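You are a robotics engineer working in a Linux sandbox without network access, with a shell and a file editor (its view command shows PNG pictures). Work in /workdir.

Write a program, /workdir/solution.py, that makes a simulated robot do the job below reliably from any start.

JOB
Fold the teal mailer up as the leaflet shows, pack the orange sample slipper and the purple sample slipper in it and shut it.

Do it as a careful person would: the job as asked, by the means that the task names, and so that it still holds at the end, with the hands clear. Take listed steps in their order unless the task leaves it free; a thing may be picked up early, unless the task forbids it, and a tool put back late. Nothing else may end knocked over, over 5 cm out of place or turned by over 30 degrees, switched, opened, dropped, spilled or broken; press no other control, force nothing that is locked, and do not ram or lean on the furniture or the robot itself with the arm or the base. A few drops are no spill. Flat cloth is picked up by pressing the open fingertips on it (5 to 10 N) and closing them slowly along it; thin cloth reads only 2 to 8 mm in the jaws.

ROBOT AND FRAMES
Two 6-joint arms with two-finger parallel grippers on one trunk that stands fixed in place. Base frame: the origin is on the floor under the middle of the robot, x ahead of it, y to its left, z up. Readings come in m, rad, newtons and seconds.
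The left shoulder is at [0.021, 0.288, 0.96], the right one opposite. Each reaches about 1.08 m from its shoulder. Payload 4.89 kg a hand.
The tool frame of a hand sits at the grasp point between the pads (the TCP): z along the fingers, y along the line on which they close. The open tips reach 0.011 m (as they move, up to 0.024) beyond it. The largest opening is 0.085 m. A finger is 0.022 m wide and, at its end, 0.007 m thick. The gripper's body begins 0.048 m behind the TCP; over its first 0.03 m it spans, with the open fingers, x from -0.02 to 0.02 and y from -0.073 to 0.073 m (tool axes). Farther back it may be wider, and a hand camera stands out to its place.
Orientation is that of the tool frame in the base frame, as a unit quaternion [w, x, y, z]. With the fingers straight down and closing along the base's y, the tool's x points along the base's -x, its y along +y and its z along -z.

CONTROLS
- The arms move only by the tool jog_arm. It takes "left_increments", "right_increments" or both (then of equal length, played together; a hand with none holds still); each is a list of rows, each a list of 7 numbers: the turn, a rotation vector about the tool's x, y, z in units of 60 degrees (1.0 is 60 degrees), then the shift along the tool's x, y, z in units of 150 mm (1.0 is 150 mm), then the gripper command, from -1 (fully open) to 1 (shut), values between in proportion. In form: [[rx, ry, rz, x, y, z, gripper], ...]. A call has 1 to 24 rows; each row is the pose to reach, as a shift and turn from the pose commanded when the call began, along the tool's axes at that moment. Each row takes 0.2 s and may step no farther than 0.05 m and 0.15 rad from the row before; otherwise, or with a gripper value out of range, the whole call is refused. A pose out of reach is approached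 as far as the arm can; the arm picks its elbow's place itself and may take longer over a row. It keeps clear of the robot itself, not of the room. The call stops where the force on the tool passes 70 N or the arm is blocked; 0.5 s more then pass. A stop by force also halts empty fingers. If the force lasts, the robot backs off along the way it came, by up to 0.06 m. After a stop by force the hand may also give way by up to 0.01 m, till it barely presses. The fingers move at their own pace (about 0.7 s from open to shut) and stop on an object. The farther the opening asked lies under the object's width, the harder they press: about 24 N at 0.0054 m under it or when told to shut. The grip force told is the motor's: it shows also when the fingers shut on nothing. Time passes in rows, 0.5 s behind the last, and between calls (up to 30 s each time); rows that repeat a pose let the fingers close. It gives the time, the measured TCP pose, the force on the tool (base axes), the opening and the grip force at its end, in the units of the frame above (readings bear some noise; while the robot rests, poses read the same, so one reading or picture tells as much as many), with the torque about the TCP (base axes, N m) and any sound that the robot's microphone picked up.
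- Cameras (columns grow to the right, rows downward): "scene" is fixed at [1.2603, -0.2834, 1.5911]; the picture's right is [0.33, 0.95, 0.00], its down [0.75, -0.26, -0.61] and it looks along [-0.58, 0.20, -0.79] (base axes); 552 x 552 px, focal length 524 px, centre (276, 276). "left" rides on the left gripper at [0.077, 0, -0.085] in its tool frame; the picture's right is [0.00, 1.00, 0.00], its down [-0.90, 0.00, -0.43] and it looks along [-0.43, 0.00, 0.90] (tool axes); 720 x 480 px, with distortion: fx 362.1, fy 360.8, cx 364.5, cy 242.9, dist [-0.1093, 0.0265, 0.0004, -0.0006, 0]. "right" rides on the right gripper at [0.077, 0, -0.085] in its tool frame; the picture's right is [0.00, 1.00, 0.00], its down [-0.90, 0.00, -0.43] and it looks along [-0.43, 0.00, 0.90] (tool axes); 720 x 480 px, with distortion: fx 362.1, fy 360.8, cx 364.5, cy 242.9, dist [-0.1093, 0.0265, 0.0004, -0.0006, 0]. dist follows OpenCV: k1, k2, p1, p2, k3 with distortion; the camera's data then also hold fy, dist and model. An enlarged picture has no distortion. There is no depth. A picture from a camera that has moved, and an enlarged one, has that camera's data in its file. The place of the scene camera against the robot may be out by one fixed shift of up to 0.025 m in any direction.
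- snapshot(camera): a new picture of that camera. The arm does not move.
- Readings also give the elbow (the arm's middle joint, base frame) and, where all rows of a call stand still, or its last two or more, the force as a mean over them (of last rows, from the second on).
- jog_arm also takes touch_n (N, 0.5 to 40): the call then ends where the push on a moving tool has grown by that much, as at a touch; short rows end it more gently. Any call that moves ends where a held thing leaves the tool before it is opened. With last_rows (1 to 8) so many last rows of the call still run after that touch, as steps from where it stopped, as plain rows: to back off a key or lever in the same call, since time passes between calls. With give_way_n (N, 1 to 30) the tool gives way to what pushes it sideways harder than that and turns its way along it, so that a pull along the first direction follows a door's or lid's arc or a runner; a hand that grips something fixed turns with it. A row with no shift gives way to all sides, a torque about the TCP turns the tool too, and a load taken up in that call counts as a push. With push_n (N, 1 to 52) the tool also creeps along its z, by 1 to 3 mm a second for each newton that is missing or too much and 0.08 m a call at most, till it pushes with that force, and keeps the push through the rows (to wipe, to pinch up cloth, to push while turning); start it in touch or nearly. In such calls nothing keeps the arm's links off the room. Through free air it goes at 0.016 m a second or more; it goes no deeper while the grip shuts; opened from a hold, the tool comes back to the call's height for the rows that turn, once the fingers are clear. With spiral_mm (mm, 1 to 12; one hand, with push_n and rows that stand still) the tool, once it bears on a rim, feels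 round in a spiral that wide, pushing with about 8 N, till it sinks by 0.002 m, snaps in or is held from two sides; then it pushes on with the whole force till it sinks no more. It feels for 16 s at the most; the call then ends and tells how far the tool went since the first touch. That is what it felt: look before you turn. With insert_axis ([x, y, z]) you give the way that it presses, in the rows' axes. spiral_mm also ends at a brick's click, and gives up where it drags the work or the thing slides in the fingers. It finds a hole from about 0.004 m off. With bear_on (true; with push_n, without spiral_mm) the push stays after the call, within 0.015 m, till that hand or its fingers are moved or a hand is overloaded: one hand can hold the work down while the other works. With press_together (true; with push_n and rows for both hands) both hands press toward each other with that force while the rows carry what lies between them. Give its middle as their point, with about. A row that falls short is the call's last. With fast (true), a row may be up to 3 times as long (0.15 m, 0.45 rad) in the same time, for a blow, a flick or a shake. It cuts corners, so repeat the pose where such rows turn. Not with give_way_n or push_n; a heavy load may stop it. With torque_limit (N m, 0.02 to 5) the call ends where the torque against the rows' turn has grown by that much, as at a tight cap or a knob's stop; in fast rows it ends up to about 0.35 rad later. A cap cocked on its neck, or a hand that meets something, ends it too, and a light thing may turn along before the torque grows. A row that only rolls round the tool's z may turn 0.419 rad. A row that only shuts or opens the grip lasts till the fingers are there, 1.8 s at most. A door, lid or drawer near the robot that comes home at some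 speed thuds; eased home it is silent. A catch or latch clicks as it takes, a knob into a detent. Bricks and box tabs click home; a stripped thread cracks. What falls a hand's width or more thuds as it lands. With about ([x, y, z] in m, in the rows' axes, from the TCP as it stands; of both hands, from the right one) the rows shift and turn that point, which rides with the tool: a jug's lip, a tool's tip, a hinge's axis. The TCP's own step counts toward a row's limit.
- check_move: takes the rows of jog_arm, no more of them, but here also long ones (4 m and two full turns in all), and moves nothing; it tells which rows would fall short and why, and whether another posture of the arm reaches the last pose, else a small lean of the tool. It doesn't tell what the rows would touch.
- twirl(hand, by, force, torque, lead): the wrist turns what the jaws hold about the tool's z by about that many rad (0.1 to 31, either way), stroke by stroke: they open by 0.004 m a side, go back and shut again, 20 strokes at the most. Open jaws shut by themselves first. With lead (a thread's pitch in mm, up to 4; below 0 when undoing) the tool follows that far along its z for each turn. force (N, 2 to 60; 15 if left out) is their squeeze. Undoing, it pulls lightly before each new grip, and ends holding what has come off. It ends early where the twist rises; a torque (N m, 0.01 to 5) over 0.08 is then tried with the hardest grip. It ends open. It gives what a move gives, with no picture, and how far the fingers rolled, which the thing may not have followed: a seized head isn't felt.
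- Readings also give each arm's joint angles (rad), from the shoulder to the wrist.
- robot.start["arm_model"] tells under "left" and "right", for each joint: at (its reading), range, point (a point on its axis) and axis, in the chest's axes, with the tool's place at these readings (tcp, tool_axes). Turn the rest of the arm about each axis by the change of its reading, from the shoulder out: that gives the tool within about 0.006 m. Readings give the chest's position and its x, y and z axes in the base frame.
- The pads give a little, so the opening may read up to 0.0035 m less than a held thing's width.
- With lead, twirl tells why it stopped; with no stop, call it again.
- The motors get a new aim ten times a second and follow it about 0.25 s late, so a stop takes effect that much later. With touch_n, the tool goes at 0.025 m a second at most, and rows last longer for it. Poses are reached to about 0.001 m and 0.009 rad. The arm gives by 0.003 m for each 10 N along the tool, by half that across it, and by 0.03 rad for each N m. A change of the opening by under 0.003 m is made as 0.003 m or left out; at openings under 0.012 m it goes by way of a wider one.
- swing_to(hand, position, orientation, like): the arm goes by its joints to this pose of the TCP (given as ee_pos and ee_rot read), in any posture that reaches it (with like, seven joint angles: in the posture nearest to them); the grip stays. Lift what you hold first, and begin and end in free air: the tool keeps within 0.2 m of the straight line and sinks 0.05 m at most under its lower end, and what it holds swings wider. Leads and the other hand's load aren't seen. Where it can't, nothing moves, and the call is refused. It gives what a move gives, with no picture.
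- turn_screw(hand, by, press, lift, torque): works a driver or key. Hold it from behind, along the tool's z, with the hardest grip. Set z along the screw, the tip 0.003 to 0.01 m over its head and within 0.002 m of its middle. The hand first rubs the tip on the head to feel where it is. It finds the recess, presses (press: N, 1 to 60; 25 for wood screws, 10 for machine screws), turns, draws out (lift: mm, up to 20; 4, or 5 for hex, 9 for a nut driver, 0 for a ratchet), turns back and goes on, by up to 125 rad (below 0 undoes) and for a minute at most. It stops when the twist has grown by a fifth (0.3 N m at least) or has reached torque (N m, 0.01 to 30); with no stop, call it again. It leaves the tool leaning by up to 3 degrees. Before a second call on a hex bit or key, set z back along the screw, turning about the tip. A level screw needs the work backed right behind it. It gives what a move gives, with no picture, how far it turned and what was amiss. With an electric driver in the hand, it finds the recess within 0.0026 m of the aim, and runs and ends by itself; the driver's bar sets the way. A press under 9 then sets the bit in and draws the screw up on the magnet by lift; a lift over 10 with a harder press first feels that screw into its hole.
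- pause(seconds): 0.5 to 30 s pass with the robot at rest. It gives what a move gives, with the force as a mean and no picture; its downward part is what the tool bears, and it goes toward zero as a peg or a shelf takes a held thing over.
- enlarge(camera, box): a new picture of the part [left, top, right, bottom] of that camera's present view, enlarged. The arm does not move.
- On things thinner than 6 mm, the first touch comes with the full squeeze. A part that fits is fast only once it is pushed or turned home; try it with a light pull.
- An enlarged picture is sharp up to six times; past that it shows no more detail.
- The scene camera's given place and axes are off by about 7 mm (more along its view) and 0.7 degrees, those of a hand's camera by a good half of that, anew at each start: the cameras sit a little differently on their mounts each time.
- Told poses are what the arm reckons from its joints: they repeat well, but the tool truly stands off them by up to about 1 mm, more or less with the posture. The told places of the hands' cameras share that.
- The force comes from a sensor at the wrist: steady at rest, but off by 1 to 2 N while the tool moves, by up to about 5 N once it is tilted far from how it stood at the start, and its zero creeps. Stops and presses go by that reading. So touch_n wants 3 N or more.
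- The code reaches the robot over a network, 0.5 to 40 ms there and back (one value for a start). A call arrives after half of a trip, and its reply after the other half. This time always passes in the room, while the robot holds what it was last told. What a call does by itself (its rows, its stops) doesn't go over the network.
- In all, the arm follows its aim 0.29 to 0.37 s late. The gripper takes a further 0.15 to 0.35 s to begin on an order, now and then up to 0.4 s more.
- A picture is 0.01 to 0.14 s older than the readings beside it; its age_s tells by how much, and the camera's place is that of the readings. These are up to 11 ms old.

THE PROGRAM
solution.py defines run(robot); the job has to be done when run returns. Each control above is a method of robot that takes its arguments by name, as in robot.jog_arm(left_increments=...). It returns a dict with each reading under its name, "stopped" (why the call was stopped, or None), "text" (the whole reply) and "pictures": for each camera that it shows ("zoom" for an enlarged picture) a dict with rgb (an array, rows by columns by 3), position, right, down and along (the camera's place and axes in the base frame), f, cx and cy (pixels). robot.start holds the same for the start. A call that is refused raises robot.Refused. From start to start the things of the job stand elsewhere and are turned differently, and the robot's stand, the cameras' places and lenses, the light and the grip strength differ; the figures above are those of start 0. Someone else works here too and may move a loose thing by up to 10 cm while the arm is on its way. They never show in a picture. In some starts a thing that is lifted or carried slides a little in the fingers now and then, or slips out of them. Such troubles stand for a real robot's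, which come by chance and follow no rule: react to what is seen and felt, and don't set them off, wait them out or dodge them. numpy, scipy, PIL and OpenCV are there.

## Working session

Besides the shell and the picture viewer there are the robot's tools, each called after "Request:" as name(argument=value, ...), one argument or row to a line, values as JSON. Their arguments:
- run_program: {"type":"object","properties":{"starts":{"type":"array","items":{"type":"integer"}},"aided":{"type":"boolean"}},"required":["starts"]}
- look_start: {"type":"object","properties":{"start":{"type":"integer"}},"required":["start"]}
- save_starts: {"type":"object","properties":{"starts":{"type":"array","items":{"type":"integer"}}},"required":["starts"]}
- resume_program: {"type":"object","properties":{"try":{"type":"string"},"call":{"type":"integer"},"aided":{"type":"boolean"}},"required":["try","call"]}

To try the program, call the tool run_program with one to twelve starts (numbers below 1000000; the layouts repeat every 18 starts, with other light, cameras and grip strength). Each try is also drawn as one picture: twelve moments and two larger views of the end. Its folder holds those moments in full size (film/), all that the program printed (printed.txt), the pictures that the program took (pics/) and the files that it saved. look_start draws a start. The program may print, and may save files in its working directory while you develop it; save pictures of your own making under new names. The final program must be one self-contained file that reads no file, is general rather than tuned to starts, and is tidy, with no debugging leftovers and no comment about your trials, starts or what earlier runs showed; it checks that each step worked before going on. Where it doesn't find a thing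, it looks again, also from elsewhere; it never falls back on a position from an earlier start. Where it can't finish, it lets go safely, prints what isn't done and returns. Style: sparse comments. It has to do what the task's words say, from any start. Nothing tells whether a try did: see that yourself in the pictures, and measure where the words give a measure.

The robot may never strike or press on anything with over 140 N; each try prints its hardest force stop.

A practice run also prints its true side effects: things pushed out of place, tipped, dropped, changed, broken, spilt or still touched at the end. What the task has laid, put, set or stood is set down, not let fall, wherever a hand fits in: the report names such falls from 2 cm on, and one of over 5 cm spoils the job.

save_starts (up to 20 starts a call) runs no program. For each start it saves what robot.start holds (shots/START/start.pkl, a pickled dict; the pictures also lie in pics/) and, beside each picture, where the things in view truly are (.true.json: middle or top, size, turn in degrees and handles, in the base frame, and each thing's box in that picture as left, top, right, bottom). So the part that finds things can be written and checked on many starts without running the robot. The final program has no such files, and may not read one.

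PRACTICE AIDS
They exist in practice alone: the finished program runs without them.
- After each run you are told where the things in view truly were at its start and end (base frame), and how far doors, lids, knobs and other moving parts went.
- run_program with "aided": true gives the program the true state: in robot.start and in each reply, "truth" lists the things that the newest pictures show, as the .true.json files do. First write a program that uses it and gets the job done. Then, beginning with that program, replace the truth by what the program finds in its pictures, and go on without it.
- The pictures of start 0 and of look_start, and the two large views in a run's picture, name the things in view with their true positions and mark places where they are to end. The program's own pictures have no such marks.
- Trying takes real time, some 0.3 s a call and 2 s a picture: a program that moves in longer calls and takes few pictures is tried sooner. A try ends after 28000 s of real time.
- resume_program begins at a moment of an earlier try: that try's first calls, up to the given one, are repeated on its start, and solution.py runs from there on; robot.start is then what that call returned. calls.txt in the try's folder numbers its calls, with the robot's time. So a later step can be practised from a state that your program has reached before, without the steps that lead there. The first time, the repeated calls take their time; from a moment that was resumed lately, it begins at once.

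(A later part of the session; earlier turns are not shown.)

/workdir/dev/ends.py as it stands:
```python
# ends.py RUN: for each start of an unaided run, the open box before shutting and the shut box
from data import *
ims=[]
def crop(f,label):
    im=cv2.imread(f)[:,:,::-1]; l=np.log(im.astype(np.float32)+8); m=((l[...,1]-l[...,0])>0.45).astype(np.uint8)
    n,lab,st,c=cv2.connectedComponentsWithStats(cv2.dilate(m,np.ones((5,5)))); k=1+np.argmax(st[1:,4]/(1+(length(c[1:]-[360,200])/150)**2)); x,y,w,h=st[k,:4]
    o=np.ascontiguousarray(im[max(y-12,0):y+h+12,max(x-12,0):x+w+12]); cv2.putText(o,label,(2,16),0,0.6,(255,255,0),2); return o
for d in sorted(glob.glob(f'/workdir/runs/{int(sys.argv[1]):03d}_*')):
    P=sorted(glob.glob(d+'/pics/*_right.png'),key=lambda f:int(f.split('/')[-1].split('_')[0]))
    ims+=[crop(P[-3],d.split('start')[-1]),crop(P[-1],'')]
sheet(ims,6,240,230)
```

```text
truly, at the start (base frame, m): teal mailer middle [0.732, 0.121, 0.741], turned 14.0 degrees; orange sample slipper middle [0.388, 0.255, 0.761], turned 83.0 degrees; teal mailer inside top [0.731, 0.125, 0.743], turned 14.0 degrees; purple sample slipper middle [1.028, 0.281, 0.761], turned -6.0 degrees; mailer leaflet middle [0.715, 0.627, 0.873], turned 3.0 degrees; teal mailer tuck flap middle [0.662, 0.405, 0.741], turned to -0.0 degrees (shut 90.0, open 0.0); teal mailer lid middle [0.685, 0.313, 0.741], turned to -0.0 degrees (shut 90.0, open 0.0); teal mailer left front ear middle [0.632, -0.006, 0.741], turned to -0.0 degrees (shut 90.0, open 0.0); teal mailer left lid wing middle [0.574, 0.287, 0.741], turned to 0.0 degrees (shut 90.0, open 0.0); teal mailer right lid wing middle [0.795, 0.342, 0.741], turned to 0.0 degrees (shut 90.0, open 0.0); teal mailer left inner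 wall middle [0.534, 0.071, 0.741], turned to 0.0 degrees (shut 90.0, open 0.0); teal mailer left wall top middle [0.568, 0.08, 0.741], turned to 0.0 degrees (shut 90.0, open 0.0); teal mailer left outer wall middle [0.603, 0.089, 0.741], turned to 0.0 degrees (shut 90.0, open 0.0); teal mailer back wall middle [0.708, 0.218, 0.741], turned to -0.0 degrees (shut 90.0, open 0.0); teal mailer left back ear middle [0.585, 0.186, 0.741], turned to 0.0 degrees (shut 90.0, open 0.0); teal mailer right back ear middle [0.833, 0.247, 0.741], turned to 0.0 degrees (shut 90.0, open 0.0)
truly, at the end (base frame, m): teal mailer middle [0.469, 0.088, 0.741], turned -91.0 degrees; teal mailer right wall top middle [0.468, -0.01, 0.806], turned to 90.5 degrees (shut 90.0, open 0.0); teal mailer left wall top middle [0.471, 0.186, 0.806], turned to 92.0 degrees (shut 90.0, open 0.0); teal mailer right lid wing middle [0.468, -0.002, 0.78], turned to 89.4 degrees (shut 90.0, open 0.0); teal mailer right front ear middle [0.43, -0.009, 0.773], turned to 89.6 degrees (shut 90.0, open 0.0); teal mailer left lid wing middle [0.471, 0.178, 0.78], turned to 89.2 degrees (shut 90.0, open 0.0); teal mailer right outer wall middle [0.468, -0.013, 0.774], turned to 89.6 degrees (shut 90.0, open 0.0); teal mailer right inner wall middle [0.468, -0.006, 0.774], turned to 88.8 degrees (shut 90.0, open 0.0); teal mailer left outer wall middle [0.471, 0.189, 0.774], turned to 89.6 degrees (shut 90.0, open 0.0); teal mailer lid middle [0.47, 0.088, 0.804], turned to 91.1 degrees (shut 90.0, open 0.0); teal mailer left inner wall middle [0.471, 0.182, 0.774], turned to 87.4 degrees (shut 90.0, open 0.0); teal mailer front wall middle [0.401, 0.089, 0.774], turned to 89.3 degrees (shut 90.0, open 0.0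); teal mailer tuck flap middle [0.405, 0.089, 0.773], turned to 88.5 degrees (shut 90.0, open 0.0); teal mailer back wall middle [0.536, 0.087, 0.774], turned to 90.9 degrees (shut 90.0, open 0.0)
truly, parts that move: teal mailer tuck flap turns from 90 (shut) to 0 (open) degrees: -0 at the start, -0 to 116.4 on the way, 88.5 at the end; teal mailer lid turns from 90 (shut) to 0 (open) degrees: -0 at the start, -10 to 91.1 on the way, 91.1 at the end; teal mailer left front ear turns from 90 (shut) to 0 (open) degrees: -0 at the start, -78.9 to 167.3 on the way, 89.6 at the end; teal mailer left lid wing turns from 90 (shut) to 0 (open) degrees: 0 at the start, 0 to 170 on the way, 89.2 at the end; teal mailer right lid wing turns from 90 (shut) to 0 (open) degrees: 0 at the start, 0 to 170.7 on the way, 89.4 at the end; teal mailer left inner wall turns from 90 (shut) to 0 (open) degrees: 0 at the start, 0 to 110.6 on the way, 87.4 at the end; teal mailer left wall top turns from 90 (shut) to 0 (open) degrees: 0 at the start, 0 to 98.8 on the way, 92 at the end; teal mailer left outer wall turns from 90 (shut) to 0 (open) degrees: 0 at the start, -0.1 to 90.4 on the way, 89.6 at the end
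packing the slippers: the slipper has been moved
The mailer is folded, packed and shut.

start 303: the program ran to its end; ended at 870 s after 511 calls; force stops 0; side effects: none; picture: runs/117_start303/film.png
truly, at the start (base frame, m): teal mailer middle [0.729, 0.195, 0.741], turned 35.0 degrees; orange sample slipper middle [0.405, 0.159, 0.761], turned 123.0 degrees; teal mailer inside top [0.727, 0.198, 0.743], turned 35.0 degrees; purple sample slipper middle [1.037, 0.318, 0.761], turned -74.0 degrees; teal mailer tuck flap middle [0.561, 0.435, 0.741], turned to -0.0 degrees (shut 90.0, open 0.0); teal mailer left lid wing middle [0.521, 0.293, 0.741], turned to 0.0 degrees (shut 90.0, open 0.0); mailer leaflet middle [0.652, 0.613, 0.873], turned 4.0 degrees; teal mailer lid middle [0.615, 0.357, 0.741], turned to -0.0 degrees (shut 90.0, open 0.0); teal mailer left inner wall middle [0.562, 0.077, 0.741], turned to 0.0 degrees (shut 90.0, open 0.0); teal mailer left wall top middle [0.591, 0.098, 0.741], turned to 0.0 degrees (shut 90.0, open 0.0); teal mailer left front ear middle [0.681, 0.041, 0.741], turned to -0.0 degrees (shut 90.0, open 0.0); teal mailer left outer wall middle [0.62, 0.118, 0.741], turned to 0.0 degrees (shut 90.0, open 0.0); teal mailer right lid wing middle [0.708, 0.424, 0.741], turned to 0.0 degrees (shut 90.0, open 0.0); teal mailer back wall middle [0.672, 0.277, 0.741], turned to -0.0 degrees (shut 90.0, open 0.0); teal mailer left back ear middle [0.568, 0.202, 0.741], turned to 0.0 degrees (shut 90.0, open 0.0); teal mailer right back ear middle [0.777, 0.349, 0.741], turned to 0.0 degrees (shut 90.0, open 0.0)
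truly, at the end (base frame, m): teal mailer middle [0.442, 0.105, 0.741], turned -92.0 degrees; teal mailer right wall top middle [0.437, 0.007, 0.806], turned to 92.5 degrees (shut 90.0, open 0.0); teal mailer left wall top middle [0.446, 0.202, 0.806], turned to 91.1 degrees (shut 90.0, open 0.0); teal mailer right lid wing middle [0.438, 0.015, 0.78], turned to 90.3 degrees (shut 90.0, open 0.0); teal mailer left lid wing middle [0.445, 0.194, 0.78], turned to 89.1 degrees (shut 90.0, open 0.0); teal mailer right outer wall middle [0.437, 0.004, 0.774], turned to 89.6 degrees (shut 90.0, open 0.0); teal mailer left outer wall middle [0.446, 0.205, 0.774], turned to 89.6 degrees (shut 90.0, open 0.0); teal mailer right inner wall middle [0.438, 0.011, 0.774], turned to 86.8 degrees (shut 90.0, open 0.0); teal mailer left inner wall middle [0.446, 0.198, 0.774], turned to 88.3 degrees (shut 90.0, open 0.0); teal mailer lid middle [0.442, 0.105, 0.804], turned to 91.1 degrees (shut 90.0, open 0.0); teal mailer front wall middle [0.374, 0.107, 0.774], turned to 89.3 degrees (shut 90.0, open 0.0); teal mailer tuck flap middle [0.377, 0.107, 0.773], turned to 88.5 degrees (shut 90.0, open 0.0); teal mailer back wall middle [0.509, 0.102, 0.774], turned to 90.9 degrees (shut 90.0, open 0.0)
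truly, parts that move: teal mailer tuck flap turns from 90 (shut) to 0 (open) degrees: -0 at the start, -0 to 115.6 on the way, 88.5 at the end; teal mailer left lid wing turns from 90 (shut) to 0 (open) degrees: 0 at the start, 0 to 167.7 on the way, 89.1 at the end; teal mailer lid turns from 90 (shut) to 0 (open) degrees: -0 at the start, -10.7 to 91.1 on the way, 91.1 at the end; teal mailer left inner wall turns from 90 (shut) to 0 (open) degrees: 0 at the start, 0 to 108.2 on the way, 88.3 at the end; teal mailer left wall top turns from 90 (shut) to 0 (open) degrees: 0 at the start, 0 to 99.5 on the way, 91.1 at the end; teal mailer left front ear turns from 90 (shut) to 0 (open) degrees: -0 at the start, -78.9 to 169.6 on the way, 89.6 at the end; teal mailer left outer wall turns from 90 (shut) to 0 (open) degrees: 0 at the start, 0 to 90.4 on the way, 89.6 at the end; teal mailer right lid wing turns from 90 (shut) to 0 (open) degrees: 0 at the start, 0 to 171.3 on the way, 90.3 at the end
The mailer is folded, packed and shut.

start 304: the program ran to its end; ended at 758 s after 447 calls; force stops 0; side effects: none; picture: runs/117_start304/film.png
truly, at the start (base frame, m): teal mailer middle [0.693, -0.048, 0.741], turned 56.0 degrees; orange sample slipper middle [0.363, 0.027, 0.761], turned -125.0 degrees; teal mailer inside top [0.69, -0.046, 0.743], turned 56.0 degrees; purple sample slipper middle [0.947, -0.03, 0.761], turned -10.0 degrees; mailer leaflet middle [0.765, 0.386, 0.873], turned -3.0 degrees; teal mailer left front ear middle [0.703, -0.21, 0.741], turned to -0.0 degrees (shut 90.0, open 0.0); teal mailer left wall top middle [0.598, -0.188, 0.741], turned to 0.0 degrees (shut 90.0, open 0.0); teal mailer left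 inner wall middle [0.578, -0.218, 0.741], turned to 0.0 degrees (shut 90.0, open 0.0); teal mailer left outer wall middle [0.618, -0.159, 0.741], turned to 0.0 degrees (shut 90.0, open 0.0); teal mailer front wall middle [0.776, -0.104, 0.741], turned to 0.0 degrees (shut 90.0, open 0.0); teal mailer right lid wing middle [0.592, 0.158, 0.741], turned to 0.0 degrees (shut 90.0, open 0.0); teal mailer right back ear middle [0.684, 0.113, 0.741], turned to 0.0 degrees (shut 90.0, open 0.0); teal mailer left back ear middle [0.54, -0.099, 0.741], turned to 0.0 degrees (shut 90.0, open 0.0); teal mailer right inner wall middle [0.808, 0.121, 0.741], turned to 0.0 degrees (shut 90.0, open 0.0); teal mailer right wall top middle [0.789, 0.092, 0.741], turned to 0.0 degrees (shut 90.0, open 0.0); teal mailer right outer wall middle [0.768, 0.062, 0.741], turned to 0.0 degrees (shut 90.0, open 0.0)
truly, at the end (base frame, m): teal mailer middle [0.476, -0.078, 0.741], turned -98.0 degrees; teal mailer right wall top middle [0.462, -0.175, 0.806], turned to 91.0 degrees (shut 90.0, open 0.0); teal mailer left wall top middle [0.49, 0.018, 0.806], turned to 92.5 degrees (shut 90.0, open 0.0); teal mailer right front ear middle [0.425, -0.17, 0.773], turned to 89.6 degrees (shut 90.0, open 0.0); teal mailer right lid wing middle [0.463, -0.167, 0.78], turned to 89.1 degrees (shut 90.0, open 0.0); teal mailer left lid wing middle [0.489, 0.01, 0.78], turned to 90.8 degrees (shut 90.0, open 0.0); teal mailer right outer wall middle [0.462, -0.178, 0.774], turned to 89.6 degrees (shut 90.0, open 0.0); teal mailer right inner wall middle [0.463, -0.171, 0.774], turned to 88.4 degrees (shut 90.0, open 0.0); teal mailer left outer wall middle [0.491, 0.022, 0.774], turned to 89.6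 degrees (shut 90.0, open 0.0); teal mailer left inner wall middle [0.49, 0.015, 0.774], turned to 86.8 degrees (shut 90.0, open 0.0); teal mailer lid middle [0.477, -0.078, 0.804], turned to 91.0 degrees (shut 90.0, open 0.0); teal mailer front wall middle [0.409, -0.069, 0.774], turned to 89.3 degrees (shut 90.0, open 0.0); teal mailer tuck flap middle [0.412, -0.069, 0.773], turned to 88.6 degrees (shut 90.0, open 0.0); teal mailer back wall middle [0.543, -0.088, 0.774], turned to 91.0 degrees (shut 90.0, open 0.0)
truly, parts that move: teal mailer left front ear turns from 90 (shut) to 0 (open) degrees: -0 at the start, -78.9 to 168.4 on the way, 89.6 at the end; teal mailer left wall top turns from 90 (shut) to 0 (open) degrees: 0 at the start, 0 to 98.7 on the way, 92.5 at the end; teal mailer left inner wall turns from 90 (shut) to 0 (open) degrees: 0 at the start, 0 to 108.3 on the way, 86.8 at the end; teal mailer left outer wall turns from 90 (shut) to 0 (open) degrees: 0 at the start, -0.1 to 90.4 on the way, 89.6 at the end; teal mailer front wall turns from 90 (shut) to 0 (open) degrees: 0 at the start, 0 to 162.1 on the way, 89.3 at the end; teal mailer right lid wing turns from 90 (shut) to 0 (open) degrees: 0 at the start, 0 to 168.9 on the way, 89.1 at the end; teal mailer right back ear turns from 90 (shut) to 0 (open) degrees: 0 at the start, -64.4 to 164.4 on the way, 89.6 at the end; teal mailer left back ear turns from 90 (shut) to 0 (open) degrees: 0 at the start, -64.4 to 166.4 on the way, 89.6 at the end
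The mailer is folded, packed and shut.

start 305: the program ran to its end; ended at 841 s after 491 calls; force stops 0; side effects: none; picture: runs/117_start305/film.png
truly, at the start (base frame, m): teal mailer middle [0.802, -0.006, 0.741], turned 41.0 degrees; orange sample slipper middle [0.399, -0.01, 0.761], turned -145.0 degrees; teal mailer inside top [0.799, -0.002, 0.743], turned 41.0 degrees; purple sample slipper middle [1.039, -0.029, 0.761], turned -7.0 degrees; mailer leaflet middle [0.718, 0.473, 0.873], turned 1.0 degrees; teal mailer tuck flap middle [0.61, 0.216, 0.741], turned to -0.0 degrees (shut 90.0, open 0.0); teal mailer right lid wing middle [0.757, 0.22, 0.741], turned to 0.0 degrees (shut 90.0, open 0.0); teal mailer lid middle [0.672, 0.145, 0.741], turned to 0.0 degrees (shut 90.0, open 0.0); teal mailer left inner wall middle [0.647, -0.139, 0.741], turned to 0.0 degrees (shut 90.0, open 0.0); teal mailer left wall top middle [0.673, -0.116, 0.741], turned to 0.0 degrees (shut 90.0, open 0.0); teal mailer left front ear middle [0.769, -0.164, 0.741], turned to -0.0 degrees (shut 90.0, open 0.0); teal mailer left lid wing middle [0.585, 0.071, 0.741], turned to 0.0 degrees (shut 90.0, open 0.0); teal mailer left outer wall middle [0.701, -0.093, 0.741], turned to 0.0 degrees (shut 90.0, open 0.0); teal mailer right back ear middle [0.834, 0.153, 0.741], turned to 0.0 degrees (shut 90.0, open 0.0); teal mailer back wall middle [0.736, 0.07, 0.741], turned to -0.0 degrees (shut 90.0, open 0.0); teal mailer left back ear middle [0.64, -0.015, 0.741], turned to 0.0 degrees (shut 90.0, open 0.0)
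truly, at the end (base frame, m): teal mailer middle [0.457, 0.001, 0.741], turned -90.0 degrees; teal mailer left wall top middle [0.457, 0.098, 0.806], turned to 92.4 degrees (shut 90.0, open 0.0); teal mailer right wall top middle [0.457, -0.097, 0.806], turned to 90.4 degrees (shut 90.0, open 0.0); teal mailer left lid wing middle [0.457, 0.09, 0.78], turned to 90.9 degrees (shut 90.0, open 0.0); teal mailer right lid wing middle [0.457, -0.088, 0.78], turned to 90.9 degrees (shut 90.0, open 0.0); teal mailer left outer wall middle [0.457, 0.102, 0.774], turned to 89.6 degrees (shut 90.0, open 0.0); teal mailer left inner wall middle [0.457, 0.095, 0.774], turned to 87.0 degrees (shut 90.0, open 0.0); teal mailer right outer wall middle [0.457, -0.1, 0.774], turned to 89.6 degrees (shut 90.0, open 0.0); teal mailer right inner wall middle [0.457, -0.093, 0.774], turned to 88.9 degrees (shut 90.0, open 0.0); teal mailer lid middle [0.458, 0.001, 0.804], turned to 90.9 degrees (shut 90.0, open 0.0); teal mailer front wall middle [0.389, 0.001, 0.774], turned to 89.3 degrees (shut 90.0, open 0.0); teal mailer tuck flap middle [0.392, 0.001, 0.773], turned to 88.7 degrees (shut 90.0, open 0.0); teal mailer back wall middle [0.524, 0.001, 0.774], turned to 91.1 degrees (shut 90.0, open 0.0)
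truly, parts that move: teal mailer tuck flap turns from 90 (shut) to 0 (open) degrees: -0 at the start, -0 to 111.6 on the way, 88.7 at the end; teal mailer right lid wing turns from 90 (shut) to 0 (open) degrees: 0 at the start, 0 to 172 on the way, 90.9 at the end; teal mailer lid turns from 90 (shut) to 0 (open) degrees: 0 at the start, -10.9 to 90.9 on the way, 90.9 at the end; teal mailer left inner wall turns from 90 (shut) to 0 (open) degrees: 0 at the start, 0 to 110.8 on the way, 87 at the end; teal mailer left wall top turns from 90 (shut) to 0 (open) degrees: 0 at the start, 0 to 98.5 on the way, 92.4 at the end; teal mailer left front ear turns from 90 (shut) to 0 (open) degrees: -0 at the start, -78.9 to 168.5 on the way, 89.6 at the end; teal mailer left lid wing turns from 90 (shut) to 0 (open) degrees: 0 at the start, 0 to 172 on the way, 90.9 at the end; teal mailer left outer wall turns from 90 (shut) to 0 (open) degrees: 0 at the start, -0.1 to 90.4 on the way, 89.6 at the end
The mailer is folded, packed and shut.
```

```bash
cd /workdir; cmp solution.py dev/solution_117.py && echo same; wc -l solution.py; ls runs | grep 117; cat runs/117_start294/printed.txt; wc -l runs/117_start294/calls.txt
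```

```text
same
2245 solution.py
066_start117
117_start288
117_start289
117_start290
117_start293
117_start294
117_start295
117_start296
117_start298
117_start302
117_start303
117_start304
117_start305
Not done: folding the left side, folding the right side, packing the slippers, folding the left wing, folding the right wing, folding the tuck flap, shutting the lid, pressing the lid home
413 runs/117_start294/calls.txt
```

```bash
cd /workdir/dev; timeout 20 python3 ends.py 117; ls -la pics/t.png ../pics/t.png 2>/dev/null
```

```text
-rw-r--r-- 1 agent agent 1509650 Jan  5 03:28 ../pics/t.png
```

View /workdir/dev/pics/t.png

```text
The path /workdir/dev/pics/t.png does not exist. Please provide a valid path.
```

View /workdir/pics/t.png

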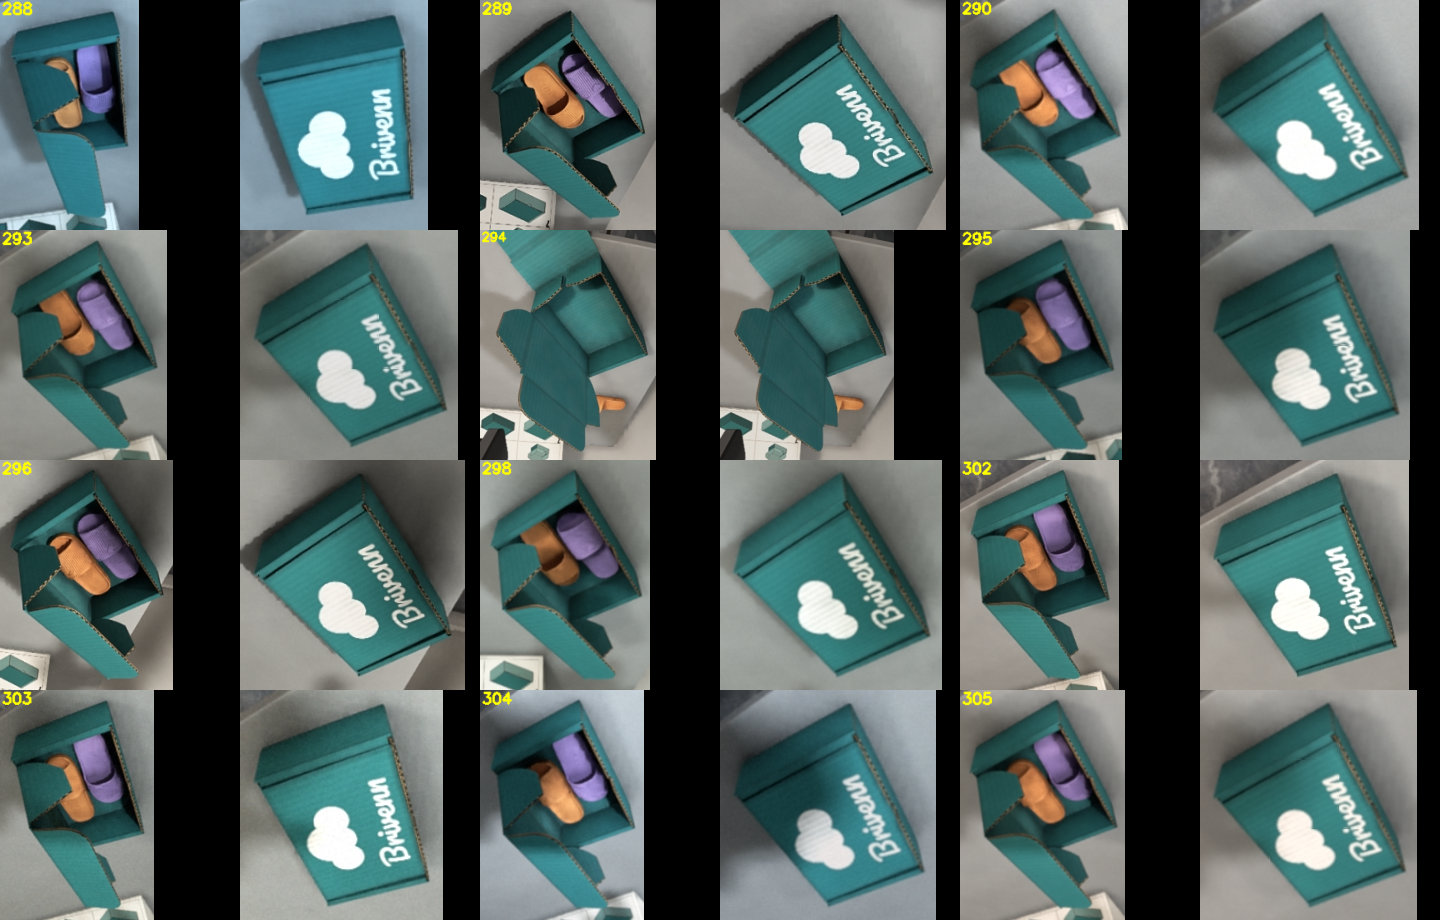

